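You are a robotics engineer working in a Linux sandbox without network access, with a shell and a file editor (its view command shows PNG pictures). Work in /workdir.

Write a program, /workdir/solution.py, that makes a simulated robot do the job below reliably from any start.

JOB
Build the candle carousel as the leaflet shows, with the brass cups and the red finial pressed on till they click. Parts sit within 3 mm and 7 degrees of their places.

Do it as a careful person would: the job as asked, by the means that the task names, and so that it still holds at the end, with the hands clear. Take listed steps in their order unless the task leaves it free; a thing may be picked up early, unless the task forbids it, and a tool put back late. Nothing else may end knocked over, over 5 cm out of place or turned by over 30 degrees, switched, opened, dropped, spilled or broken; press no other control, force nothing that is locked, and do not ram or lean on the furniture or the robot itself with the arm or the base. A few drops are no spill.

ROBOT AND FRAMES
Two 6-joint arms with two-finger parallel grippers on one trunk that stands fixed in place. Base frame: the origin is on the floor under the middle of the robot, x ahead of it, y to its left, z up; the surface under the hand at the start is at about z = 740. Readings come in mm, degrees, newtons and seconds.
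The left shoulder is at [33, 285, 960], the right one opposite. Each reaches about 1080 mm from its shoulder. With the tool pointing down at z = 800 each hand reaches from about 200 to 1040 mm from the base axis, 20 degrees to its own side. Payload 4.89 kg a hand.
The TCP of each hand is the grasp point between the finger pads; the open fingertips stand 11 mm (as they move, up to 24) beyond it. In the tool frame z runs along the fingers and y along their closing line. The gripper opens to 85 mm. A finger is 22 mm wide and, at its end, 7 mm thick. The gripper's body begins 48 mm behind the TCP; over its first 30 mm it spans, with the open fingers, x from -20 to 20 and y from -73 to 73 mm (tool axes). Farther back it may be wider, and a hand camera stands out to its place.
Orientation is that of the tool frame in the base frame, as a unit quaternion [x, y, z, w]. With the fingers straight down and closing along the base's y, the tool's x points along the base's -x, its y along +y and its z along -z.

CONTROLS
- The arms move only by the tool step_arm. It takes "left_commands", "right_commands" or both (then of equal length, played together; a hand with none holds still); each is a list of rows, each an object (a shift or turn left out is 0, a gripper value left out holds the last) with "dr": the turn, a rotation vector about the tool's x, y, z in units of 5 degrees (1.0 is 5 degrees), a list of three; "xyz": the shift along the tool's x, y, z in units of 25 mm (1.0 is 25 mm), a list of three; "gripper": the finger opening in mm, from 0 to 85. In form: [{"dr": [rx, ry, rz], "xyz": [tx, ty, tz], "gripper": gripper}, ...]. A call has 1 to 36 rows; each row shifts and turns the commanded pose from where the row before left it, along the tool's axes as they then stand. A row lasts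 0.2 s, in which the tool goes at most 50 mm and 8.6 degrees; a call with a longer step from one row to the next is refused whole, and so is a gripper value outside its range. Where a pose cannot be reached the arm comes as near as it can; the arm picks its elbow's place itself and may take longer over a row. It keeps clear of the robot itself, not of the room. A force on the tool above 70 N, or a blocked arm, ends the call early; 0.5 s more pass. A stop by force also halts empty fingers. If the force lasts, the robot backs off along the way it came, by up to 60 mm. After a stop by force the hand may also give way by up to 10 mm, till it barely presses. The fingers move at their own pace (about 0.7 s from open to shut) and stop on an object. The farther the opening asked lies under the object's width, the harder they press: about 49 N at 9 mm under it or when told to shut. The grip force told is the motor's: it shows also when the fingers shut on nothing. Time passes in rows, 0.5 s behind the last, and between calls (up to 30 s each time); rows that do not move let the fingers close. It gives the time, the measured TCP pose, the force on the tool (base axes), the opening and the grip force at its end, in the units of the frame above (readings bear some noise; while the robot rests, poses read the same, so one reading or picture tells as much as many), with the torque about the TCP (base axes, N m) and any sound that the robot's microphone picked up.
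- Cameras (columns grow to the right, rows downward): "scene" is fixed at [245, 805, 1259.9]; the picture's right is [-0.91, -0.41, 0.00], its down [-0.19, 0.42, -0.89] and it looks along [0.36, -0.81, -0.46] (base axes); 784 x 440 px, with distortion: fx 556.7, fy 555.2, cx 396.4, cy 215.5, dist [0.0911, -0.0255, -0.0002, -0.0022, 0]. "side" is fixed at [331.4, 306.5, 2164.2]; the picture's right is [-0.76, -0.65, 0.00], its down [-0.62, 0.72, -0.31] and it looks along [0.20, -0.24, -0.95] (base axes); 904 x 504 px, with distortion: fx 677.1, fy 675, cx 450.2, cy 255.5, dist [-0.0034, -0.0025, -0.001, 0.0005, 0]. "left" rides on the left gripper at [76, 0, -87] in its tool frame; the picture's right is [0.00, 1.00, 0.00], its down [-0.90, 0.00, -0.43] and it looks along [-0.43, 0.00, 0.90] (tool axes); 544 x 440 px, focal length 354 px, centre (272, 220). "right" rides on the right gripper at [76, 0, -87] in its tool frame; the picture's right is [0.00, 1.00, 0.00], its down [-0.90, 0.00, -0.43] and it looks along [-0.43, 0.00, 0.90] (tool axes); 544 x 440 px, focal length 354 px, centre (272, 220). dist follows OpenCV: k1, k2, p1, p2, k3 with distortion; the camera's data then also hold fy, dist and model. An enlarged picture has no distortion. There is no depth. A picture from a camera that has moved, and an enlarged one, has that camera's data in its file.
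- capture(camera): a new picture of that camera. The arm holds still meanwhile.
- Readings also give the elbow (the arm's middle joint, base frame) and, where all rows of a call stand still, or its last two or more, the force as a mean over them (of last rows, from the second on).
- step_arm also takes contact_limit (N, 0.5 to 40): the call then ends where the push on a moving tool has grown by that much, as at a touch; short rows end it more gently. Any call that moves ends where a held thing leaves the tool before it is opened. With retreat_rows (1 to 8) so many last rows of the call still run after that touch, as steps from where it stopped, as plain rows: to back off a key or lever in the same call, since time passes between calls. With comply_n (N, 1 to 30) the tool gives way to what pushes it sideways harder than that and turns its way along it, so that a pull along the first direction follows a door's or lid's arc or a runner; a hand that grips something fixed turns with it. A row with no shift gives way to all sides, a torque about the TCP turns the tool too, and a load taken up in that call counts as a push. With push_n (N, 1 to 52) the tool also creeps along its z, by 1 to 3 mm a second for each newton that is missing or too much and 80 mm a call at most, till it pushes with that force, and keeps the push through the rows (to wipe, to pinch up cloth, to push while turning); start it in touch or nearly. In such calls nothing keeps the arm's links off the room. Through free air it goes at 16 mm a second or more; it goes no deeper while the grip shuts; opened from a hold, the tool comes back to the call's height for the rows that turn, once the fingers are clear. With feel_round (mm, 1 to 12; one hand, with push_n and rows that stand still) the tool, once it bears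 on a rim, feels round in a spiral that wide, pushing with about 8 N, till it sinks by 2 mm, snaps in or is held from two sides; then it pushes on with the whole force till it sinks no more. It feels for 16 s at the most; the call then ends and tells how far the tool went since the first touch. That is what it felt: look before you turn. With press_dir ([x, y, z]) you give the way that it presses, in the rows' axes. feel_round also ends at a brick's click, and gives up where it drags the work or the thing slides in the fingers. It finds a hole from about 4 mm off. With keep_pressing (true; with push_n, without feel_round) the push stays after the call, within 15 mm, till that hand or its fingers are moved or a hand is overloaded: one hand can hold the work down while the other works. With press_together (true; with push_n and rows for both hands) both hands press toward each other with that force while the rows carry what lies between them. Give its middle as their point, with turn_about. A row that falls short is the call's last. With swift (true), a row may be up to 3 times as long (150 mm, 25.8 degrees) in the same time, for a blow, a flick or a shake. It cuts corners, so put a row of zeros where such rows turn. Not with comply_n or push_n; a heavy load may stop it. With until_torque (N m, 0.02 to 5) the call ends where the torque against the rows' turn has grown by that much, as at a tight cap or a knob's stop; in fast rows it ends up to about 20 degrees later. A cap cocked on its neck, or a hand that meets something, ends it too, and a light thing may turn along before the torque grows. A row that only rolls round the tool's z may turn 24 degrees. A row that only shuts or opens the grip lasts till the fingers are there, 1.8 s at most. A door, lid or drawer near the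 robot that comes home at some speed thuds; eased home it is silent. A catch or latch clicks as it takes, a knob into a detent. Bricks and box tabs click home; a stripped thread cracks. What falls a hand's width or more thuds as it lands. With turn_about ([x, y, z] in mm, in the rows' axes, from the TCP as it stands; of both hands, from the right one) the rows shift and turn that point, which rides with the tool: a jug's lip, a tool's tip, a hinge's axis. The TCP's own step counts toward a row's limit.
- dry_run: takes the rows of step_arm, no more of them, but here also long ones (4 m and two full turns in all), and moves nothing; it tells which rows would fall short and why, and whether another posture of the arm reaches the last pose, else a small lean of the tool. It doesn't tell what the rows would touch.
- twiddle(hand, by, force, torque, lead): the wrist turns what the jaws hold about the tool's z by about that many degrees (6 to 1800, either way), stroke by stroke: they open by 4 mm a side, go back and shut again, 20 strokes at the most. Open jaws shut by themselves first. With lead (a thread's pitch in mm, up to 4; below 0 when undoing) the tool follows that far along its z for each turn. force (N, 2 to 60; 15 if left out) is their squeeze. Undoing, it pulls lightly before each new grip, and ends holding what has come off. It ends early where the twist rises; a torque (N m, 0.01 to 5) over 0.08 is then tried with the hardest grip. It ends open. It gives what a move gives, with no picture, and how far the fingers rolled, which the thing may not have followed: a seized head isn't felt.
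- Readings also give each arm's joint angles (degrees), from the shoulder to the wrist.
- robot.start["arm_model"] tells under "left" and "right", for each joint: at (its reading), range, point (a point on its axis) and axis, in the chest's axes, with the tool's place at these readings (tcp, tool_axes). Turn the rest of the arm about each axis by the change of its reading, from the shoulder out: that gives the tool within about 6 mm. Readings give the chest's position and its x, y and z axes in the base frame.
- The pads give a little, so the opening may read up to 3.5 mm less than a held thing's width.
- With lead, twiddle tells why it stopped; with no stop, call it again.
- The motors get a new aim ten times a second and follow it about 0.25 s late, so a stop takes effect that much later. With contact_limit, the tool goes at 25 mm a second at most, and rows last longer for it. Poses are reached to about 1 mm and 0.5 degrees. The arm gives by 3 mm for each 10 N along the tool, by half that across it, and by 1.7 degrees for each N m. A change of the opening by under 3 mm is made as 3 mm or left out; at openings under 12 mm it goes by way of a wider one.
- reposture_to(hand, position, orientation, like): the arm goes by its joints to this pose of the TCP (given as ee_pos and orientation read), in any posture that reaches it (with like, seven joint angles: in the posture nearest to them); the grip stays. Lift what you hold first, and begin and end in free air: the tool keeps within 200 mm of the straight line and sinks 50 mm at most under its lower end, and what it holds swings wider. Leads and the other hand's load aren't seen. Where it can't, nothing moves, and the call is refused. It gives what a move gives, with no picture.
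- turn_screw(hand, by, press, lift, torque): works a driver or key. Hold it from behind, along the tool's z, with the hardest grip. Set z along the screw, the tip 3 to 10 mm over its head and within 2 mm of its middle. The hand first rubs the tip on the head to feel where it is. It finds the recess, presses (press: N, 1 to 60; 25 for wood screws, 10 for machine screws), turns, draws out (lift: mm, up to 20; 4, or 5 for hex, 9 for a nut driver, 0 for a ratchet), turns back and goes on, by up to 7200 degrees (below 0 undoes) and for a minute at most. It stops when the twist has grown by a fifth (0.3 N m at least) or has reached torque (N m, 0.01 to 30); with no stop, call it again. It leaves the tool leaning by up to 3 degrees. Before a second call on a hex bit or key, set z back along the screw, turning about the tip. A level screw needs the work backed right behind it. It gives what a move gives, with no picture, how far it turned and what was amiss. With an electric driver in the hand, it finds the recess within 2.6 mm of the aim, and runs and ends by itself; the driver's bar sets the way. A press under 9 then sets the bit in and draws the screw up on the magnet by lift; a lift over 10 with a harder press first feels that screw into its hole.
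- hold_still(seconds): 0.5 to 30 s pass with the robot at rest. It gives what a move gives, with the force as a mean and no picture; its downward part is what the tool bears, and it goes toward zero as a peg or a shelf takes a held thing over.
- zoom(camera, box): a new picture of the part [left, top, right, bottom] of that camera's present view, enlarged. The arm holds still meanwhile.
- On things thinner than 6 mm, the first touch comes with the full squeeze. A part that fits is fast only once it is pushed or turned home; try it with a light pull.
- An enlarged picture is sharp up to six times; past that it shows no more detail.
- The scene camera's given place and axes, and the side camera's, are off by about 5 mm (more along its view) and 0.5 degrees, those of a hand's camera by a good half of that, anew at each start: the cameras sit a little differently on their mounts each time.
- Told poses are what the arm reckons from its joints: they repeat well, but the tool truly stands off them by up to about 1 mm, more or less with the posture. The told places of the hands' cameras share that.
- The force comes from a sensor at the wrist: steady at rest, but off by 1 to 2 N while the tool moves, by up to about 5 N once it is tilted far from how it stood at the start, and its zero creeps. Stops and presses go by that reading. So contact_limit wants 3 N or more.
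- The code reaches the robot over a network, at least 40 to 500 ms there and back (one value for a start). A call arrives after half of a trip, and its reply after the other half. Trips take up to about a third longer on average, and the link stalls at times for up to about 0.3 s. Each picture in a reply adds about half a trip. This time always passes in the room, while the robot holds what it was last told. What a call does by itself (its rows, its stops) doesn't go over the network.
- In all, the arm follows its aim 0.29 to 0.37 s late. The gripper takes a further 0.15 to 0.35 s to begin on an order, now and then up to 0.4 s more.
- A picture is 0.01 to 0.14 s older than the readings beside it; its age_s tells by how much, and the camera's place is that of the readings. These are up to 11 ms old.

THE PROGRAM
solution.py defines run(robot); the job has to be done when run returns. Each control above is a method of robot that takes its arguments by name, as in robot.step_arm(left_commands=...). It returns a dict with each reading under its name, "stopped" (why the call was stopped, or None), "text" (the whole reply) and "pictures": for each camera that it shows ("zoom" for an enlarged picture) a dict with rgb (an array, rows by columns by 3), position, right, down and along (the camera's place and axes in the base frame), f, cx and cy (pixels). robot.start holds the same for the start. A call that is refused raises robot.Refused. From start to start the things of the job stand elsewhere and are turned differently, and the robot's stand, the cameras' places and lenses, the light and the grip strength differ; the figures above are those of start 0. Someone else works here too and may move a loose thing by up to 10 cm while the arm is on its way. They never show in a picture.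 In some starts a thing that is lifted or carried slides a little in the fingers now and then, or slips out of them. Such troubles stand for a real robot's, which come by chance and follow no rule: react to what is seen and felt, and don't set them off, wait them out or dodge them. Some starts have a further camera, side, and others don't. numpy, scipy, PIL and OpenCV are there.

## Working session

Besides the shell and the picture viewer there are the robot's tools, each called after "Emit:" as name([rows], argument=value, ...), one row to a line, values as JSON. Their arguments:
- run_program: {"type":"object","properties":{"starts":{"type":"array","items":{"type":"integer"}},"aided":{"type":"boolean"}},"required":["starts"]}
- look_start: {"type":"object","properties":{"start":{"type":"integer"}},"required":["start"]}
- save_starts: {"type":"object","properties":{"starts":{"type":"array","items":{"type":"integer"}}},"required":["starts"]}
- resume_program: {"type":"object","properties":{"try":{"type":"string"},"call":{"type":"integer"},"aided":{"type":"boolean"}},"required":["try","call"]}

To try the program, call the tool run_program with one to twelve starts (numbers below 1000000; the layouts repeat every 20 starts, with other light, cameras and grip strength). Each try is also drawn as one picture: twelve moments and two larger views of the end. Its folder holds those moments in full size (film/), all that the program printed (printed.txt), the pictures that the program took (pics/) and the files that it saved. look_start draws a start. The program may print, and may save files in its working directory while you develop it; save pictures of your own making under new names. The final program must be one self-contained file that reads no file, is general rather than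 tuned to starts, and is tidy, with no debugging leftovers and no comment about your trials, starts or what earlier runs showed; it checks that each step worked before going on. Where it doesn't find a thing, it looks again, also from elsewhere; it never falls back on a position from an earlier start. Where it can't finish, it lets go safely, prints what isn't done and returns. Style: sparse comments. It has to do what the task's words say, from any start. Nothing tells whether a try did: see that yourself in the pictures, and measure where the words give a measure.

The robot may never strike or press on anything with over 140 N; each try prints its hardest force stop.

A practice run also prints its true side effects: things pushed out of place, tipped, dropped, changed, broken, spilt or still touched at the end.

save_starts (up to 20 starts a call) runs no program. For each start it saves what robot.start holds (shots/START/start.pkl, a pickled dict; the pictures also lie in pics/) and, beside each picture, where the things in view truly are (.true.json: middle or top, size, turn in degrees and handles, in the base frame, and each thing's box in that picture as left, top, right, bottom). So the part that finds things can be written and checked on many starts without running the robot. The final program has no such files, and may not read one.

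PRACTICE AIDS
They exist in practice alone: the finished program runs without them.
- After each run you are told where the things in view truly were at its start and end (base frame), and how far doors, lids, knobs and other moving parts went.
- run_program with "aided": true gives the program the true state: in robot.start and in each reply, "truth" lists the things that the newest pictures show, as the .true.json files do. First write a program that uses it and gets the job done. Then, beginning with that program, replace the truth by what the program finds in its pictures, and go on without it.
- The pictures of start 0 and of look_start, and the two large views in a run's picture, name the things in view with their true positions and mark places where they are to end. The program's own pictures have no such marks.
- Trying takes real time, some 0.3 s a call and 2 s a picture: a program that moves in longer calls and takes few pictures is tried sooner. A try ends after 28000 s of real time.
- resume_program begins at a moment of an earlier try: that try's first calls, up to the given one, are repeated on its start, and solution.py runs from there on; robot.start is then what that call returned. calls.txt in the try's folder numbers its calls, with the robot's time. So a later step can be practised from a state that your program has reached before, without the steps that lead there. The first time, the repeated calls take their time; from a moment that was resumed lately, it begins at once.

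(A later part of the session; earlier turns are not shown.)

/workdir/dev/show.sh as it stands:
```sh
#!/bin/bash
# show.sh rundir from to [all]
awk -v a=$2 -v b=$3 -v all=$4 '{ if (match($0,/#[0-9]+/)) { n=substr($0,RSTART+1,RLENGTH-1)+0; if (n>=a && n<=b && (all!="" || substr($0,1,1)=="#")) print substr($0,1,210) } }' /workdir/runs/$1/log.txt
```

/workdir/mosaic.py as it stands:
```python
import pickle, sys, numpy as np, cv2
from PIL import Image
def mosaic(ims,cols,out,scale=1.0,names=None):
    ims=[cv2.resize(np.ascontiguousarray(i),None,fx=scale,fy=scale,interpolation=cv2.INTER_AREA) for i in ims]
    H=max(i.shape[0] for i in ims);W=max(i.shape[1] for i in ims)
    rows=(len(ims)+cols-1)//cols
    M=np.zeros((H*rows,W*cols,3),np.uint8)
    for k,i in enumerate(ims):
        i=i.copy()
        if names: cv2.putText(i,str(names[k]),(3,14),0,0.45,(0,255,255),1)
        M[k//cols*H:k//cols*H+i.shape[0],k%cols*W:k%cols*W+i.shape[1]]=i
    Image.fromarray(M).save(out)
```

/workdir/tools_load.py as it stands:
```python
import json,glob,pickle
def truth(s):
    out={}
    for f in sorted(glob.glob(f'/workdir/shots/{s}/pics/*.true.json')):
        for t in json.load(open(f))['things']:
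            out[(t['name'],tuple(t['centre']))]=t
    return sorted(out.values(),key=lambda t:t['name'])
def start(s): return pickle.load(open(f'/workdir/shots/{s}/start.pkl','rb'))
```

Emit:
run_program(starts=[105,106,107,108,109,110], aided=true)

```text
start 105: the program ran to its end; ended at 2225 s after 698 calls; force stops 0; side effects: none; picture: runs/011_start105/film.png
truly, at the start (base frame, mm): carousel base middle [640.0, 73.0, 769.0], turned -91.0 degrees; steel bearing middle [692.0, 286.0, 746.0], turned 55.0 degrees; white turntable middle [683.0, 438.0, 762.0], turned 11.0 degrees; wooden fir tree middle [639.0, -73.0, 767.0], turned -176.0 degrees; wooden fir tree middle [494.0, 209.0, 767.0], turned 139.0 degrees; wooden fir tree middle [800.0, 296.0, 767.0], turned -37.0 degrees; turned column middle [739.0, 238.0, 817.0], turned 82.0 degrees; fan wheel middle [727.0, -190.0, 757.0], turned 1.0 degrees; small red candle middle [550.0, -99.0, 781.0], turned 99.0 degrees; small red candle middle [557.0, -144.0, 781.0], turned 99.0 degrees; small red candle middle [564.0, -188.0, 781.0], turned 99.0 degrees; red finial middle [431.0, 92.0, 751.0], turned -130.0 degrees; brass candle cup middle [499.0, 306.0, 755.0], turned -103.0 degrees; brass candle cup middle [785.0, -47.0, 755.0], turned -173.0 degrees; brass candle cup middle [786.0, 169.0, 755.0], turned -31.0 degrees; clear dome middle [745.0, 580.0, 834.0], turned 90.0 degrees
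truly, at the end (base frame, mm): carousel base middle [639.0, 73.0, 769.0], turned -91.0 degrees; white turntable middle [639.0, 73.0, 795.0], turned 32.0 degrees; wooden fir tree middle [603.0, 72.0, 808.0], turned 157.0 degrees; wooden fir tree middle [656.0, 105.0, 808.0], turned -18.0 degrees; wooden fir tree middle [658.0, 43.0, 808.0], turned -80.0 degrees; turned column middle [739.0, 238.0, 817.0], turned 82.0 degrees; fan wheel middle [727.0, -190.0, 757.0], turned 1.0 degrees; small red candle middle [550.0, -99.0, 781.0], turned 99.0 degrees; small red candle middle [557.0, -144.0, 781.0], turned 99.0 degrees; small red candle middle [564.0, -188.0, 781.0], turned 99.0 degrees; red finial middle [431.0, 92.0, 751.0], turned -130.0 degrees; brass candle cup middle [721.0, 72.0, 776.0], turned 26.0 degrees; brass candle cup middle [629.0, -48.0, 755.0], turned 163.0 degrees; brass candle cup middle [599.0, 145.0, 776.0], turned -47.0 degrees; clock head middle [570.0, 545.0, 783.0], turned -90.0 degrees; slotted block middle [570.0, 545.0, 748.0], turned 90.0 degrees
#71 the left arm did not get there (TESTDROP bearing from [691. 286. 122.])
#98 the left arm did not get there (TESTDROP bearing from [692. 287. 128.])
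#125 the left arm did not get there (TESTDROP bearing from [680. 132. 128.])
#165 the left arm did not get there (stopped in row 16 (left hand): the held thing left the tool
#194 the left arm did not get there (stopped in row 5 (left hand): the held thing left the tool
#265 the left arm did not get there (TESTDROP tree from [493. 208. 105.])
#378 the left arm did not get there (TESTDROP brass cup from [576. 231. 123.])
#419 the left arm did not get there (TESTDROP brass cup from [654. 133. 123.])
#497 the right arm did not get there (TESTDROP brass cup from [632.  21. 123.])
#515 the brass cup is not where it was
#531 there is no room to grip the brass cup
#547 the brass cup is not where it was
#565 the brass cup is not where it was
#582 the brass cup is not where it was
#600 the brass cup is not where it was
#620 the brass cup is not where it was
#638 the brass cup is not where it was
#655 the brass cup is not where it was
#672 the brass cup is not where it was
#691 the brass cup is not where it was
#691 Giving up: it has been tried too often
#694 Not fitted: 1 x fan wheel
#694 Not fitted: 3 x candle
#694 Not fitted: 1 x brass cup
#694 Not fitted: 1 x finial
#694 Not fitted: 1 x column
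VERDICT 14 [326.9 180.   13. ]

start 106: the program ran to its end; ended at 2279 s after 716 calls; force stops 0; side effects: none; picture: runs/011_start106/film.png
truly, at the start (base frame, mm): carousel base middle [576.0, 15.0, 769.0], turned -87.0 degrees; steel bearing middle [618.0, 248.0, 746.0], turned 87.0 degrees; white turntable middle [500.0, 365.0, 762.0], turned 163.0 degrees; wooden fir tree middle [607.0, 200.0, 767.0], turned 115.0 degrees; wooden fir tree middle [419.0, 186.0, 767.0], turned 19.0 degrees; wooden fir tree middle [394.0, 85.0, 767.0], turned 10.0 degrees; turned column middle [703.0, 247.0, 817.0], turned 105.0 degrees; fan wheel middle [701.0, -289.0, 757.0], turned -83.0 degrees; small red candle middle [496.0, -184.0, 781.0], turned 105.0 degrees; small red candle middle [507.0, -227.0, 781.0], turned 105.0 degrees; small red candle middle [519.0, -271.0, 781.0], turned 105.0 degrees; red finial middle [734.0, 338.0, 751.0], turned 172.0 degrees; brass candle cup middle [635.0, 323.0, 755.0], turned 40.0 degrees; brass candle cup middle [680.0, 186.0, 755.0], turned 71.0 degrees; brass candle cup middle [751.0, 105.0, 755.0], turned 175.0 degrees; clock head middle [520.0, 495.0, 783.0], turned -90.0 degrees
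truly, at the end (base frame, mm): carousel base middle [531.0, 23.0, 769.0], turned -86.0 degrees; white turntable middle [531.0, 23.0, 795.0], turned 161.0 degrees; wooden fir tree middle [491.0, 22.0, 811.0], turned -138.0 degrees; wooden fir tree middle [534.0, 42.0, 810.0], turned 86.0 degrees; wooden fir tree middle [555.0, -4.0, 808.0], turned -175.0 degrees; turned column middle [703.0, 248.0, 817.0], turned 105.0 degrees; fan wheel middle [701.0, -289.0, 757.0], turned -83.0 degrees; small red candle middle [496.0, -184.0, 781.0], turned 105.0 degrees; small red candle middle [507.0, -227.0, 781.0], turned 105.0 degrees; small red candle middle [519.0, -271.0, 781.0], turned 105.0 degrees; red finial middle [734.0, 338.0, 751.0], turned 172.0 degrees; brass candle cup middle [613.0, 29.0, 776.0], turned 14.0 degrees; brass candle cup middle [688.0, 216.0, 753.0], turned -125.0 degrees; brass candle cup middle [486.0, 91.0, 776.0], turned 168.0 degrees; carousel leaflet middle [914.0, 20.0, 873.0], turned -90.0 degrees; clear dome middle [695.0, 530.0, 834.0], turned 90.0 degrees
#47 the views of the base don't agree
#138 the left arm did not get there (TESTDROP turntable from [523. 276. 130.])
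#165 the left arm did not get there (TESTDROP turntable from [526. 280.  66.])
#235 the left arm did not get there (TESTDROP tree from [393.  84.  62.])
#262 the left arm did not get there (TESTDROP tree from [444.  58. 142.])
#302 the tree is not where it was
#346 the left arm did not get there (TESTDROP tree from [492. 127. 142.])
#460 the left arm did not get there (TESTDROP brass cup from [679. 184. 123.])
#483 the brass cup is not between the fingers
#507 the brass cup is not between the fingers
#531 the brass cup is not between the fingers
#555 the brass cup is not between the fingers
#579 the brass cup is not between the fingers
#602 the fingers met something at the brass cup
#624 the fingers met something at the brass cup
#642 the brass cup is not where it was
#664 the fingers met something at the brass cup
#687 the fingers met something at the brass cup
#710 the fingers met something at the brass cup
#710 Giving up: it has been tried too often
#712 Not fitted: 1 x fan wheel
#712 Not fitted: 3 x candle
#712 Not fitted: 1 x brass cup
#712 Not fitted: 1 x finial
#712 Not fitted: 1 x column
VERDICT 14 [429.1 103.   12. ]

start 107: the program ran to its end; ended at 2808 s after 900 calls; force stops 0; side effects: none; picture: runs/011_start107/film.png
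truly, at the start (base frame, mm): carousel base middle [595.0, -30.0, 769.0], turned -90.0 degrees; steel bearing middle [419.0, 43.0, 746.0], turned 137.0 degrees; white turntable middle [414.0, 301.0, 762.0], turned 92.0 degrees; wooden fir tree middle [437.0, -71.0, 767.0], turned 36.0 degrees; wooden fir tree middle [601.0, 237.0, 767.0], turned -151.0 degrees; wooden fir tree middle [757.0, 19.0, 767.0], turned -49.0 degrees; turned column middle [740.0, 95.0, 817.0], turned 93.0 degrees; fan wheel middle [524.0, -339.0, 757.0], turned -110.0 degrees; small red candle middle [366.0, -117.0, 781.0], turned 90.0 degrees; small red candle middle [366.0, -162.0, 781.0], turned 90.0 degrees; small red candle middle [366.0, -207.0, 781.0], turned 90.0 degrees; red finial middle [734.0, -37.0, 751.0], turned -108.0 degrees; brass candle cup middle [646.0, 111.0, 755.0], turned 9.0 degrees; brass candle cup middle [750.0, -173.0, 755.0], turned 100.0 degrees; brass candle cup middle [748.0, -97.0, 755.0], turned 98.0 degrees; clear dome middle [695.0, 480.0, 834.0], turned 90.0 degrees
truly, at the end (base frame, mm): carousel base middle [595.0, -88.0, 769.0], turned -89.0 degrees; white turntable middle [595.0, -87.0, 795.0], turned 29.0 degrees; wooden fir tree middle [559.0, -87.0, 808.0], turned 149.0 degrees; wooden fir tree middle [614.0, -57.0, 808.0], turned 103.0 degrees; wooden fir tree middle [613.0, -119.0, 808.0], turned -56.0 degrees; turned column middle [740.0, 95.0, 817.0], turned 93.0 degrees; fan wheel middle [524.0, -339.0, 757.0], turned -109.0 degrees; small red candle middle [553.0, -17.0, 811.0], turned 62.0 degrees; small red candle middle [219.0, -116.0, 747.0], turned -30.0 degrees; small red candle middle [678.0, -87.0, 811.0], turned 45.0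 degrees; red finial middle [734.0, -37.0, 751.0], turned -108.0 degrees; brass candle cup middle [677.0, -87.0, 776.0], turned 6.0 degrees; brass candle cup middle [553.0, -17.0, 776.0], turned 52.0 degrees; brass candle cup middle [555.0, -159.0, 776.0], turned 158.0 degrees; clock head middle [520.0, 445.0, 783.0], turned -90.0 degrees; brass bridge middle [540.0, 545.0, 745.0], turned -180.0 degrees
#59 the views of the base don't agree
#128 the left arm did not get there (TESTDROP turntable from [444. 241. 130.])
#187 the right arm did not get there (TESTDROP tree from [438. -70.  71.])
#235 the left arm did not get there (TESTDROP tree from [429. -20.  29.])
#301 the right arm did not get there (TESTDROP tree from [ 675. -104.  141.])
#345 the left arm did not get there (TESTDROP tree from [494.  -1. 141.])
#454 the tree does not go on
#625 the right arm did not get there (TESTDROP candle from [ 385. -148.  111.])
#652 the right arm did not get there (TESTDROP candle from [588.   4. 110.])
#693 the candle is not where it was
#712 the candle is not where it was
#727 no loose candle is in sight
#745 the candle is not where it was
#763 the right arm has no clear way
#781 the candle is not where it was
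#800 the candle is not where it was
#818 the candle is not where it was
#837 the candle is not where it was
#855 the right arm has no clear way
#873 the candle is not where it was
#893 the candle is not where it was
#893 Giving up: it has been tried too often
#896 Not fitted: 1 x fan wheel
#896 Not fitted: 1 x candle
#896 Not fitted: 1 x finial
#896 Not fitted: 1 x column
VERDICT 14 [341.3  90.   10. ]

start 108: the program ran to its end; ended at 1288 s after 369 calls; force stops 0; side effects: none; picture: runs/011_start108/film.png
truly, at the start (base frame, mm): carousel base middle [598.0, -82.0, 769.0], turned -91.0 degrees; steel bearing middle [364.0, -132.0, 746.0], turned 111.0 degrees; white turntable middle [558.0, 238.0, 762.0], turned -37.0 degrees; wooden fir tree middle [612.0, 104.0, 767.0], turned -83.0 degrees; wooden fir tree middle [399.0, 42.0, 767.0], turned -95.0 degrees; wooden fir tree middle [705.0, 202.0, 767.0], turned 60.0 degrees; turned column middle [702.0, 77.0, 817.0], turned 92.0 degrees; fan wheel middle [641.0, -353.0, 757.0], turned 88.0 degrees; small red candle middle [489.0, -273.0, 781.0], turned 75.0 degrees; small red candle middle [478.0, -316.0, 781.0], turned 75.0 degrees; small red candle middle [466.0, -360.0, 781.0], turned 75.0 degrees; red finial middle [771.0, 167.0, 751.0], turned -144.0 degrees; brass candle cup middle [753.0, -28.0, 755.0], turned 167.0 degrees; brass candle cup middle [399.0, -73.0, 755.0], turned 5.0 degrees; brass candle cup middle [663.0, 130.0, 755.0], turned 84.0 degrees; clock head middle [520.0, 395.0, 783.0], turned -90.0 degrees
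truly, at the end (base frame, mm): carousel base middle [598.0, -82.0, 769.0], turned -91.0 degrees; white turntable middle [598.0, -81.0, 795.0], turned -92.0 degrees; wooden fir tree middle [579.0, -155.0, 773.0], turned -158.0 degrees; wooden fir tree middle [360.0, -36.0, 752.0], turned 16.0 degrees; wooden fir tree middle [617.0, -51.0, 808.0], turned 100.0 degrees; turned column middle [702.0, 77.0, 817.0], turned 92.0 degrees; fan wheel middle [641.0, -353.0, 757.0], turned 88.0 degrees; small red candle middle [489.0, -273.0, 781.0], turned 75.0 degrees; small red candle middle [478.0, -316.0, 781.0], turned 75.0 degrees; small red candle middle [466.0, -360.0, 781.0], turned 75.0 degrees; red finial middle [771.0, 167.0, 751.0], turned -144.0 degrees; brass candle cup middle [753.0, -28.0, 755.0], turned 167.0 degrees; brass candle cup middle [399.0, -73.0, 755.0], turned 5.0 degrees; brass candle cup middle [664.0, 131.0, 755.0], turned 82.0 degrees; clock head middle [520.0, 395.0, 783.0], turned -90.0 degrees; brass bridge middle [540.0, 495.0, 745.0], turned -180.0 degrees
#112 the left arm did not get there (TESTDROP tree from [400.  43. 119.])
#139 the left arm did not get there (TESTDROP tree from [623.  69. 142.])
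#204 the left arm did not get there (TESTDROP tree from [601. -93. 142.])
#226 the fingers met something at the tree
#242 there is no room to grip the tree
#256 there is no room to grip the tree
#270 there is no room to grip the tree
#291 the fingers met something at the tree
#307 there is no room to grip the tree
#321 there is no room to grip the tree
#335 there is no room to grip the tree
#349 there is no room to grip the tree
#363 there is no room to grip the tree
#363 Giving up: it has been tried too often
#365 Not fitted: 1 x fan wheel
#365 Not fitted: 3 x candle
#365 Not fitted: 2 x tree
#365 Not fitted: 3 x brass cup
#365 Not fitted: 1 x finial
#365 Not fitted: 1 x column
VERDICT 14 [368.3 102.   16. ]

start 109: the program ran to its end; ended at 1028 s after 266 calls; force stops 0; side effects: none; picture: runs/011_start109/film.png
truly, at the start (base frame, mm): carousel base middle [541.0, 119.0, 769.0], turned -97.0 degrees; steel bearing middle [731.0, 171.0, 746.0], turned -48.0 degrees; white turntable middle [780.0, 456.0, 762.0], turned -117.0 degrees; wooden fir tree middle [890.0, 169.0, 767.0], turned 55.0 degrees; wooden fir tree middle [674.0, 336.0, 767.0], turned -147.0 degrees; wooden fir tree middle [751.0, 250.0, 767.0], turned -112.0 degrees; turned column middle [894.0, 333.0, 817.0], turned 97.0 degrees; fan wheel middle [806.0, -160.0, 757.0], turned -46.0 degrees; small red candle middle [587.0, -61.0, 781.0], turned 101.0 degrees; small red candle middle [596.0, -105.0, 781.0], turned 101.0 degrees; small red candle middle [605.0, -149.0, 781.0], turned 101.0 degrees; red finial middle [846.0, 239.0, 751.0], turned 3.0 degrees; brass candle cup middle [907.0, 395.0, 755.0], turned -94.0 degrees; brass candle cup middle [784.0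, 165.0, 755.0], turned 102.0 degrees; brass candle cup middle [858.0, 67.0, 755.0], turned -144.0 degrees; candle block middle [596.0, -105.0, 751.0], turned 101.0 degrees
truly, at the end (base frame, mm): carousel base middle [541.0, 119.0, 769.0], turned -97.0 degrees; steel bearing middle [541.0, 120.0, 767.0], turned -55.0 degrees; white turntable middle [609.0, 171.0, 783.0], turned -98.0 degrees; wooden fir tree middle [890.0, 169.0, 767.0], turned 55.0 degrees; wooden fir tree middle [674.0, 336.0, 767.0], turned -147.0 degrees; wooden fir tree middle [751.0, 250.0, 767.0], turned -112.0 degrees; turned column middle [894.0, 333.0, 817.0], turned 97.0 degrees; fan wheel middle [806.0, -160.0, 757.0], turned -46.0 degrees; small red candle middle [587.0, -61.0, 781.0], turned 101.0 degrees; small red candle middle [596.0, -105.0, 781.0], turned 101.0 degrees; small red candle middle [605.0, -149.0, 781.0], turned 101.0 degrees; red finial middle [846.0, 239.0, 751.0], turned 3.0 degrees; brass candle cup middle [907.0, 395.0, 755.0], turned -94.0 degrees; brass candle cup middle [784.0, 165.0, 755.0], turned 102.0 degrees; brass candle cup middle [858.0, 67.0, 755.0], turned -144.0 degrees; clock head middle [670.0, 595.0, 783.0], turned -90.0 degrees
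#82 the turntable is not where it was
#109 the left arm did not get there (TESTDROP turntable from [602. 161. 130.])
#124 no loose turntable is in sight
#138 no loose turntable is in sight
#153 the right arm did not get there (stopped in row 11 (right hand): the arm was blocked (forearm on something out
#167 no loose turntable is in sight
#184 the turntable is not where it was
#200 no loose turntable is in sight
#214 no loose turntable is in sight
#228 no loose turntable is in sight
#242 no loose turntable is in sight
#259 the turntable is not where it was
#259 Giving up: it has been tried too often
#262 Not fitted: 1 x fan wheel
#262 Not fitted: 1 x turntable
#262 Not fitted: 3 x candle
#262 Not fitted: 3 x tree
#262 Not fitted: 3 x brass cup
#262 Not fitted: 1 x finial
#262 Not fitted: 1 x column
VERDICT 14 [421.9  88.    9. ]

start 110: the program ran to its end; ended at 2238 s after 675 calls; force stops 0; side effects: none; picture: runs/011_start110/film.png
truly, at the start (base frame, mm): carousel base middle [695.0, 70.0, 769.0], turned -90.0 degrees; steel bearing middle [498.0, 120.0, 746.0], turned 116.0 degrees; white turntable middle [662.0, 326.0, 762.0], turned -97.0 degrees; wooden fir tree middle [893.0, 388.0, 767.0], turned 173.0 degrees; wooden fir tree middle [450.0, 210.0, 767.0], turned 166.0 degrees; wooden fir tree middle [845.0, 266.0, 767.0], turned -98.0 degrees; turned column middle [850.0, 128.0, 817.0], turned 75.0 degrees; fan wheel middle [717.0, -268.0, 757.0], turned -169.0 degrees; small red candle middle [517.0, 14.0, 781.0], turned 98.0 degrees; small red candle middle [523.0, -31.0, 781.0], turned 98.0 degrees; small red candle middle [530.0, -75.0, 781.0], turned 98.0 degrees; red finial middle [879.0, 330.0, 751.0], turned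 -104.0 degrees; brass candle cup middle [549.0, 210.0, 755.0], turned -169.0 degrees; brass candle cup middle [721.0, 230.0, 755.0], turned -85.0 degrees; brass candle cup middle [853.0, 187.0, 755.0], turned -63.0 degrees; candle block middle [523.0, -31.0, 751.0], turned 98.0 degrees
truly, at the end (base frame, mm): carousel base middle [694.0, 70.0, 769.0], turned -90.0 degrees; white turntable middle [694.0, 70.0, 795.0], turned -90.0 degrees; wooden fir tree middle [658.0, 70.0, 808.0], turned 154.0 degrees; wooden fir tree middle [712.0, 38.0, 808.0], turned 11.0 degrees; wooden fir tree middle [712.0, 101.0, 808.0], turned -53.0 degrees; turned column middle [850.0, 128.0, 817.0], turned 75.0 degrees; fan wheel middle [717.0, -268.0, 757.0], turned -169.0 degrees; small red candle middle [517.0, 14.0, 781.0], turned 98.0 degrees; small red candle middle [523.0, -31.0, 781.0], turned 98.0 degrees; small red candle middle [530.0, -75.0, 781.0], turned 98.0 degrees; red finial middle [879.0, 330.0, 751.0], turned -104.0 degrees; brass candle cup middle [657.0, 190.0, 753.0], turned 168.0 degrees; brass candle cup middle [776.0, 70.0, 776.0], turned -93.0 degrees; brass candle cup middle [653.0, 141.0, 776.0], turned -48.0 degrees; clock head middle [620.0, 545.0, 783.0], turned -90.0 degrees; slotted block middle [620.0, 545.0, 748.0], turned 90.0 degrees
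#64 the left arm did not get there (stopped in row 6 (left hand): the held thing left the tool
#133 the left arm did not get there (TESTDROP tree from [608. 167. 141.])
#202 the left arm did not get there (stopped in row 6 (left hand): the held thing left the tool
#235 the tree is not where it was
#264 the left arm did not get there (TESTDROP tree from [423. 130.  36.])
#329 the left arm did not get there (TESTDROP brass cup from [672. 141. 122.])
#405 the brass cup is not between the fingers
#430 the brass cup is not between the fingers
#449 the brass cup is not where it was
#473 the brass cup is not between the fingers
#498 the brass cup is not between the fingers
#523 the brass cup is not between the fingers
#548 the brass cup is not between the fingers
#567 the brass cup is not where it was
#591 the brass cup is not between the fingers
#616 the brass cup is not between the fingers
#641 the brass cup is not between the fingers
#666 the brass cup is not between the fingers
#666 Giving up: it has been tried too often
#671 Not fitted: 1 x fan wheel
#671 Not fitted: 3 x candle
#671 Not fitted: 1 x brass cup
#671 Not fitted: 1 x finial
#671 Not fitted: 1 x column
VERDICT 14 [381.5 103.    4. ]
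```

```bash
cd /workdir && for s in 105 106 107 108 109 110; do echo == $s; grep -E "fallen|TESTDROP|left the tool" runs/011_start$s/log.txt | grep -E "^#" | sed -e 's/TROUBLE Looking again: the \(left\|right\) arm did not get there//' -e 's/red finial \[[^]]*\] tilt 8[0-9].[0-9] yaw [-0-9.]*//g' | cut -c1-200 | awk '{k=$0; sub(/^#[0-9]+/,"",k); if (k!=p) print; p=k}'; done
```

```text
== 105
#17 fallen: red finial [431.  92.  11.] tilt 88 yaw -130.0
#71  (TESTDROP bearing from [691. 286. 122.])
#86 fallen: red finial [431.  92.  11.] tilt 88 yaw -130.0
#98  (TESTDROP bearing from [692. 287. 128.])
#113 fallen: red finial [431.  92.  11.] tilt 88 yaw -130.0
#125  (TESTDROP bearing from [680. 132. 128.])
#140 fallen: steel bearing [713. 192.   6.] tilt 180 yaw -144.0 red finial [431.  92.  11.] tilt 88 yaw -130.0
#165  (stopped in row 16 (left hand): the held thing left the tool; the commanded pose is now the measured one)
#180 fallen: steel bearing [656. 236.   6.] tilt 180 yaw -170.0 red finial [431.  92.  11.] tilt 88 yaw -130.0
#194  (stopped in row 5 (left hand): the held thing left the tool; the commanded pose is now the measured one)
#209 fallen: red finial [431.  92.  11.] tilt 88 yaw -130.0
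#265  (TESTDROP tree from [493. 208. 105.])
#280 fallen: wooden fir tree [564. 281.  12.] tilt 102 yaw 137.0 red finial [431.  92.  11.] tilt 88 yaw -130.0
#378  (TESTDROP brass cup from [576. 231. 123.])
#393 fallen: red finial [431.  92.  11.] tilt 88 yaw -130.0 brass candle cup [545. 273.  14.] tilt 104 yaw -151.0
#419  (TESTDROP brass cup from [654. 133. 123.])
#434 fallen: red finial [431.  92.  11.] tilt 88 yaw -130.0
#497  (TESTDROP brass cup from [632.  21. 123.])
#512 fallen: red finial [431.  92.  11.] tilt 88 yaw -130.0 brass candle cup [629. -48.  15.] tilt 180 yaw 163.0
== 106
#17 fallen: red finial [734. 338.  11.] tilt 88 yaw 172.0
#138  (TESTDROP turntable from [523. 276. 130.])
#153 fallen: red finial [734. 338.  11.] tilt 88 yaw 172.0
#165  (TESTDROP turntable from [526. 280.  66.])
#180 fallen: red finial [734. 338.  11.] tilt 88 yaw 172.0
#235  (TESTDROP tree from [393.  84.  62.])
#250 fallen: red finial [734. 338.  11.] tilt 88 yaw 172.0
#262  (TESTDROP tree from [444.  58. 142.])
#277 fallen: wooden fir tree [263. 176.  12.] tilt 102 yaw 81.0 red finial [734. 338.  11.] tilt 88 yaw 172.0
#346  (TESTDROP tree from [492. 127. 142.])
#361 fallen: wooden fir tree [460. 217.  12.] tilt 102 yaw -160.0 red finial [734. 338.  11.] tilt 88 yaw 172.0
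#460  (TESTDROP brass cup from [679. 184. 123.])
#475 fallen: wooden fir tree [491.  22.  71.] tilt 16 yaw -138.0 wooden fir tree [534.  42.  70.] tilt 38 yaw 86.0 red finial [734. 338.  11.] tilt 88 yaw 172.0 brass candle cup [680. 218.  14.] tilt 
#499 fallen: wooden fir tree [491.  22.  71.] tilt 16 yaw -138.0 wooden fir tree [534.  42.  70.] tilt 38 yaw 86.0 red finial [734. 338.  11.] tilt 88 yaw 172.0 brass candle cup [684. 219.  14.] tilt 
#523 fallen: wooden fir tree [491.  22.  71.] tilt 16 yaw -138.0 wooden fir tree [534.  42.  70.] tilt 38 yaw 86.0 red finial [734. 338.  11.] tilt 88 yaw 172.0 brass candle cup [685. 219.  14.] tilt 
#547 fallen: wooden fir tree [491.  22.  71.] tilt 16 yaw -138.0 wooden fir tree [534.  42.  70.] tilt 38 yaw 86.0 red finial [734. 338.  11.] tilt 88 yaw 172.0 brass candle cup [684. 219.  14.] tilt 
#571 fallen: wooden fir tree [491.  22.  71.] tilt 16 yaw -138.0 wooden fir tree [534.  42.  70.] tilt 38 yaw 86.0 red finial [734. 338.  11.] tilt 88 yaw 172.0 brass candle cup [685. 219.  14.] tilt 
#595 fallen: wooden fir tree [491.  22.  71.] tilt 16 yaw -138.0 wooden fir tree [534.  42.  70.] tilt 38 yaw 86.0 red finial [734. 338.  11.] tilt 88 yaw 172.0 brass candle cup [687. 220.  14.] tilt 
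#617 fallen: wooden fir tree [491.  22.  71.] tilt 16 yaw -138.0 wooden fir tree [534.  42.  70.] tilt 38 yaw 86.0 red finial [734. 338.  11.] tilt 88 yaw 172.0 brass candle cup [687. 219.  13.] tilt 
#639 fallen: wooden fir tree [491.  22.  71.] tilt 16 yaw -138.0 wooden fir tree [534.  42.  70.] tilt 38 yaw 86.0 red finial [734. 338.  11.] tilt 88 yaw 172.0 brass candle cup [687. 218.  13.] tilt 
#680 fallen: wooden fir tree [491.  22.  71.] tilt 16 yaw -138.0 wooden fir tree [534.  42.  70.] tilt 38 yaw 86.0 red finial [734. 338.  11.] tilt 88 yaw 172.0 brass candle cup [687. 217.  13.] tilt 
#703 fallen: wooden fir tree [491.  22.  71.] tilt 16 yaw -138.0 wooden fir tree [534.  42.  70.] tilt 38 yaw 86.0 red finial [734. 338.  11.] tilt 88 yaw 172.0 brass candle cup [688. 218.  13.] tilt 
== 107
#17 fallen: red finial [734. -37.  11.] tilt 88 yaw -108.0
#128  (TESTDROP turntable from [444. 241. 130.])
#143 fallen: red finial [734. -37.  11.] tilt 88 yaw -108.0
#187  (TESTDROP tree from [438. -70.  71.])
#202 fallen: wooden fir tree [416. -41.  12.] tilt 102 yaw 32.0 red finial [734. -37.  11.] tilt 88 yaw -108.0
#235  (TESTDROP tree from [429. -20.  29.])
#250 fallen: wooden fir tree [407.   2.  12.] tilt 102 yaw 9.0 red finial [734. -37.  11.] tilt 88 yaw -108.0
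#301  (TESTDROP tree from [ 675. -104.  141.])
#316 fallen: wooden fir tree [ 581. -251.   12.] tilt 102 yaw 27.0 red finial [734. -37.  11.] tilt 88 yaw -108.0
#345  (TESTDROP tree from [494.  -1. 141.])
#360 fallen: wooden fir tree [398. -42.  12.] tilt 102 yaw -126.0 red finial [734. -37.  11.] tilt 88 yaw -108.0
#474 fallen: red finial [734. -37.  11.] tilt 88 yaw -108.0
#625  (TESTDROP candle from [ 385. -148.  111.])
#640 fallen: small red candle [ 219. -116.    7.] tilt 90 yaw -30.0 red finial [734. -37.  11.] tilt 88 yaw -108.0
#652  (TESTDROP candle from [588.   4. 110.])
#667 fallen: small red candle [ 219. -116.    7.] tilt 90 yaw -30.0 red finial [734. -37.  11.] tilt 88 yaw -108.0
== 108
#16 fallen: red finial [771. 167.  11.] tilt 88 yaw -144.0
#112  (TESTDROP tree from [400.  43. 119.])
#127 fallen: wooden fir tree [360. -36.  12.] tilt 102 yaw 16.0 red finial [771. 167.  11.] tilt 88 yaw -144.0
#139  (TESTDROP tree from [623.  69. 142.])
#154 fallen: wooden fir tree [583. 239.  12.] tilt 102 yaw -120.0 wooden fir tree [360. -36.  12.] tilt 102 yaw 16.0 red finial [771. 167.  11.] tilt 88 yaw -144.0
#204  (TESTDROP tree from [601. -93. 142.])
#219 fallen: wooden fir tree [ 579. -155.   33.] tilt 102 yaw -158.0 wooden fir tree [360. -36.  12.] tilt 102 yaw 16.0 red finial [771. 167.  11.] tilt 88 yaw -144.0
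== 109
#16 fallen: red finial [846. 239.  11.] tilt 88 yaw 3.0
#109  (TESTDROP turntable from [602. 161. 130.])
#124 fallen: red finial [846. 239.  11.] tilt 88 yaw 3.0
== 110
#16 fallen: red finial [879. 330.  11.] tilt 88 yaw -104.0
#64  (stopped in row 6 (left hand): the held thing left the tool; the commanded pose is now the measured one)
#79 fallen: red finial [879. 330.  11.] tilt 88 yaw -104.0
#133  (TESTDROP tree from [608. 167. 141.])
#148 fallen: wooden fir tree [591. 138.  12.] tilt 102 yaw -178.0 red finial [879. 330.  11.] tilt 88 yaw -104.0
#202  (stopped in row 6 (left hand): the held thing left the tool; the commanded pose is now the measured one)
#217 fallen: wooden fir tree [589. 140.  12.] tilt 102 yaw -179.0 red finial [879. 330.  11.] tilt 88 yaw -104.0
#251 fallen: wooden fir tree [442. 139.  12.] tilt 102 yaw -88.0 red finial [879. 330.  11.] tilt 88 yaw -104.0
#264  (TESTDROP tree from [423. 130.  36.])
#280 fallen: wooden fir tree [435. 159.  12.] tilt 102 yaw -33.0 red finial [879. 330.  11.] tilt 88 yaw -104.0
#329  (TESTDROP brass cup from [672. 141. 122.])
#344 fallen: red finial [879. 330.  11.] tilt 88 yaw -104.0 brass candle cup [658. 190.  14.] tilt 104 yaw 173.0
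#421 fallen: red finial [879. 330.  11.] tilt 88 yaw -104.0 brass candle cup [657. 190.  14.] tilt 104 yaw 172.0
#446 fallen: red finial [879. 330.  11.] tilt 88 yaw -104.0 brass candle cup [657. 190.  13.] tilt 103 yaw 171.0
#514 fallen: red finial [879. 330.  11.] tilt 88 yaw -104.0 brass candle cup [657. 190.  13.] tilt 103 yaw 170.0
#564 fallen: red finial [879. 330.  11.] tilt 88 yaw -104.0 brass candle cup [657. 190.  13.] tilt 103 yaw 169.0
#657 fallen: red finial [879. 330.  11.] tilt 88 yaw -104.0 brass candle cup [657. 190.  13.] tilt 103 yaw 168.0
```

```bash
cd /workdir && cat dev/lib.py; dev/show.sh 011_start110 380 432 all | cut -c1-190
```

```text
import pickle,sys,glob,types,time
sys.path.insert(0,'/workdir')
from mosaic import mosaic
exec(compile(''.join(open(f).read() for f in sorted(glob.glob('/workdir/src/[a-y]_*.py'))),'/workdir/v/all.py','exec'))
open('/workdir/v/all.py','w').write(''.join(open(f).read() for f in sorted(glob.glob('/workdir/src/[a-y]_*.py'))))
np.set_printoptions(suppress=True,precision=2,linewidth=170)
def fake(side,mount=np.eye(4),level=740.): return types.SimpleNamespace(side=side,mount=mount,level=level,load=None)
def draw(v,bodies,others=(),gamma=0.75):
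    im=(255*(v.rgb/255.)**gamma).astype(np.uint8)
    for solids,pose in bodies:
        p,uv,n,rim=v.trace(solids,pose,others)
        for a,r in zip(uv,rim): cv2.circle(im,tuple(np.round(a*16).astype(int)),10,(0,255,255) if r else (255,0,255),-1,cv2.LINE_AA,4)
    return im
from tools_load import truth,start
NAMES={'carousel base':BASE,'steel bearing':BEARING,'white turntable':TURNTABLE,'wooden fir tree':TREE,'brass candle cup':CUP,'small red candle':CANDLE,'turned column':COLUMN,'fan wheel':FAN,'red finial':FINIAL,'candle block':BLOCK,'clear dome':DOME,'clock head':CLOCK,'carousel leaflet':LEAFLET}
def true_pose(t):
    k=NAMES[t['name']]; c=np.array(t['centre'])-[0,0,740]
    if k is LEAFLET: return shift(c[0]-96.5,c[1],0)
    if k is CLOCK: return shift(c[0],c[1],0)
    if k is FINIAL and t['tilt']>45: return shift(*c)@turn(z=t['yaw']+180)@turn(y=t['tilt'])@shift(z=-17.5)
    return shift(c[0],c[1],t['foot_top_z'][0]-740)@turn(z=t['yaw']+{BASE:90,TURNTABLE:30}.get(k,0))
def load(run):
    d=glob.glob(f'/workdir/runs/{int(run):03d}_*')[0]
    return pickle.load(open(d+'/log.pkl','rb'))
def view_of(d,mount=None,level=None):
    return View(d['picture'],fake(d['side'],d['mount'] if mount is None else mount,d['level'] if level is None else level),d['gap'])
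KINDS={k.name:k for k in (BASE,BEARING,TURNTABLE,TREE,CUP,CANDLE,COLUMN,FAN,FINIAL,BLOCK,LEAFLET,DOME,CLOCK)}
def loadp(name): return pickle.load(open(f'/workdir/runs/{name}/log.pkl','rb'))
def bodies_of(d,skip=None): return [(KINDS[n].solids,p) for n,p,_ in d['things']]
#380 inspect brass cup at [854.1 188.3  -0.8] x=[0.1 0.5 0.1 0.  0.  0. ] s=0.78 n=300 | true-est [-0.1 -0.3  0.8] tilt 0
  #381 t=1178.4 l 6r  [854.0, 187.4, 795.7] F [-0.6, -0.9, -0.6] g 20.4 40.0  
  #382 t=1184.4 l 21r  [690.6, 121.1, 894.2] F [-0.56, -1.0, 0.23] g 20.4 39.8  
#383 inspect base at [694.9  70.1  -0.4] x=[-1.  -0.5 -0.  -0.  -0.   0.7] s=0.90 n=209 | true-est [-0.9 -0.2  0. ] tilt 0
#384 hold brass cup x=[-0.1  0.1 -0.1 -0.3] sd=[0.2 0.3 0.3 0.1] s=0.80/2 held=[ 0.9 -0.1 31.2] 0 | true-est [-0.3 -0.8  1.1] tilt 0
  #385 t=1188.9 l 13r  [654.8, 140.4, 809.6] F [-0.84, -0.93, 0.41] g 20.4 40.0  
#386 hold brass cup x=[-0.  0.  0.  0.] sd=[0.2 0.2 0.2 0.1] s=0.71/2 held=[ 0.9 -0.1 31.2] 0 | true-est [-0.5 -0.2  1. ] tilt 0
  #387 t=1192.0 l 14r {'contact_limit': 4} [654.3, 140.3, 799.6] F [-0.5, -0.9, 0.3] g 20.4 40.1 stopped in row 10 (left hand): TOUCH 
  #388 t=1193.7 l 4r  [654.6, 140.3, 796.6] F [-0.42, -0.41, 0.48] g 20.4 39.2  
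  #389 t=1195.4 l 4r  [654.4, 140.2, 793.0] F [-1.06, -0.89, 1.71] g 20.4 39.5  
  #390 t=1197.1 l 4r  [654.4, 140.2, 792.9] F [-2.3, -0.43, 7.46] g 20.4 39.7  
  #391 t=1198.7 l 4r  [654.4, 140.1, 792.8] F [-2.9, -0.2, 9.95] g 20.4 39.7  
  #392 t=1200.0 l 2r  [654.4, 140.1, 793.0] F [-0.7, -0.6, 1.1] g 20.4 40.2  
#392 press 8 off [-0.1 -0.   7.6] -> [-0.  -0.2  1. ] 
  #393 t=1201.7 l 4r  [654.5, 140.1, 792.9] F [-2.94, -0.13, 9.47] g 20.4 39.0  
  #394 t=1203.4 l 4r  [654.4, 140.0, 792.7] F [-3.42, 1.8, 17.98] g 20.4 39.7  
  #395 t=1205.1 l 4r  [654.3, 140.2, 791.6] F [-3.33, 1.19, 24.29] g 20.4 39.6  {'heard': 'snap'}
  #396 t=1206.5 l 3r  [653.9, 140.2, 791.6] F [3.2, -2.2, 0.0] g 20.4 39.6  
#396 press 55.0 off [-0.  -0.2  1. ] -> [-0.5 -0.1 -0.4] snapped
  #397 t=1208.4 l 3r  [654.0, 140.3, 791.6] F [0.05, -0.91, 0.58] g 37.2 0.1  
  #398 t=1210.9 l 8r  [653.4, 140.2, 828.6] F [-0.7, -0.93, 0.37] g 37.6 0.0  
#398 take brass cup left lean=20 twist=88 gap=37.0
  #399 t=1216.0 l 19r  [603.9, 201.6, 853.0] F [0.62, -0.77, 0.52] g 37.2 0.1  
#400 inspect brass cup at [659.3 204.5  17. ] x=[-0.2  0.4  0.9  0.  -0.   0.3] s=0.77 n=332 | true-est [0.3 0.  0.5] tilt 104
  #401 t=1219.1 l 9r  [658.2, 196.2, 814.0] F [0.37, -0.57, 0.97] g 37.2 0.0  
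#402 inspect brass cup at [659.3 204.3  16.8] x=[ 0.1 -0.2 -0.2 -0.   0.   0. ] s=0.75 n=662 | true-est [0.2 0.2 0.7] tilt 104
  #403 t=1220.8 l 2r  [658.4, 196.2, 813.0] F [-0.1, -0.6, 0.8] g 37.2 0.0  
  #404 t=1223.5 l 9r {'contact_limit': 5} [658.4, 196.3, 771.3] F [0.4, -0.2, 1.9] g 37.2 0.0  
  #405 t=1225.6 l 3r  [658.4, 196.3, 771.4] F [0.48, -0.6, 2.17] g 33.2 44.8  
#405 TROUBLE Looking again: the brass cup is not between the fingers
  #406 t=1227.0 l 3r  [658.3, 196.3, 771.4] F [0.59, -0.64, 2.31] g 33.2 44.8  
  #407 t=1228.9 l 3r  [658.4, 196.3, 771.4] F [0.39, -0.64, 2.03] g 49.6 0.0  
  #408 t=1231.6 l 9r  [658.1, 196.2, 821.0] F [0.2, -0.3, 0.6] g 49.6 0.1  
  #409 t=1239.8 l 36r  [552.8, 69.4, 1112.9] F [-0.81, -1.21, 0.91] g 85.2 0.1  
  #411 t=1243.5 l 12r  [728.8, 95.4, 1112.7] F [-1.33, -1.06, 1.64] g 85.2 0.1  
  #413 t=1248.0 l 16r  [782.3, 359.6, 1113.1] F [-1.69, -1.4, 1.05] g 85.2 0.0  
  #415 t=1252.1 l 14r  [552.6, 359.5, 1113.2] F [-1.28, -0.82, 1.18] g 85.2 0.1  
  #417 t=1256.6 l 16r  [399.8, 559.5, 1080.7] F [-0.92, -0.66, 0.34] g 85.2 0.0  
  #418 t=1261.4 r 19r  [553.2, -260.3, 1114.6] F [-0.99, 0.22, 0.17] g 84.8 0.0  
  #420 t=1265.6 r 14r  [783.7, -259.6, 1112.6] F [-1.04, 0.41, 0.26] g 84.8 0.2  
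#421 find leaflet 2/2 [0.86 [912  43   1] 0] [0.83 [919 768   1] 0] next [0.55 [909 157   2] 0]
#421 find base 1/1 [0.72 [695  70  -1] 0] next
#421 orient turntable -0
#421 find fan wheel 0/1 next [0.41 [ 723 -262    0] 0]
#421 find clock 1/1 [0.61 [621 546   0] 0] next [0.28 [656 633   0] 0]
#421 find candle block 1/1 [0.52 [527 -30   0] 0] next [0.38 [724 731   0] 0]
#421 find candle 3/3 [0.82 [523 -30   6] 0] [0.78 [517  14   6] 0] [0.73 [529 -75   6] 0] next [0.58 [ 720 -270    6] 0]
#421 find brass cup 1/1 [0.84 [660 205  17] 103] next [0.48 [826 676  17] 103]
#421 find finial 1/1 [0.71 [871 313  10] 88] next [0.60 [ 726 -259   10] 88]
#421 find column 1/1 [0.76 [851 128  -1] 0] next [0.53 [839 127  14] 91]
#421 find glass dome 1/1 [0.53 [797 584  -1] 0] next [0.40 [797 581   1] 0]
#421 fallen: red finial [879. 330.  11.] tilt 88 yaw -104.0 brass candle cup [657. 190.  14.] tilt 104 yaw 172.0
#421 take brass cup left lean=20 twist=89 gap=37.0
  #422 t=1300.0 r 25r  [400.6, -559.9, 1081.2] F [-0.21, 0.43, 0.11] g 84.8 0.0  
  #423 t=1308.3 l 36r  [603.4, 202.8, 853.2] F [0.41, -0.79, 1.33] g 37.2 0.1  
  #424 t=1309.4 l 1r  [603.4, 202.8, 853.3] F [0.33, -0.88, 1.41] g 37.2 0.1  
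#425 inspect brass cup at [658.4 204.3  16.7] x=[-1.2 -0.2 -0.   0.3 -0.   1.4] s=0.76 n=331 | true-est [0.  0.2 0.8] tilt 104
  #426 t=1312.5 l 9r  [657.4, 196.1, 813.2] F [0.26, -0.28, 1.04] g 37.2 0.0  
#427 inspect brass cup at [658.4 204.2  16.7] x=[ 0.1 -0.1 -0.   0.  -0.  -0.1] s=0.76 n=660 | true-est [0.  0.3 0.8] tilt 104
  #428 t=1314.3 l 2r  [657.4, 196.1, 813.3] F [0.0, -0.3, 1.3] g 37.2 0.0  
  #429 t=1317.0 l 9r {'contact_limit': 5} [657.9, 196.3, 771.1] F [-0.1, -0.5, 1.2] g 37.2 0.1  
  #430 t=1318.8 l 3r  [657.8, 196.3, 771.2] F [0.07, -0.54, 0.75] g 32.4 44.7  
#430 TROUBLE Looking again: the brass cup is not between the fingers
  #431 t=1320.3 l 3r  [657.8, 196.3, 771.2] F [0.03, -0.54, 0.74] g 32.4 44.8  
  #432 t=1322.2 l 3r  [657.8, 196.3, 771.2] F [-0.12, -0.52, 0.64] g 48.8 0.1  
```

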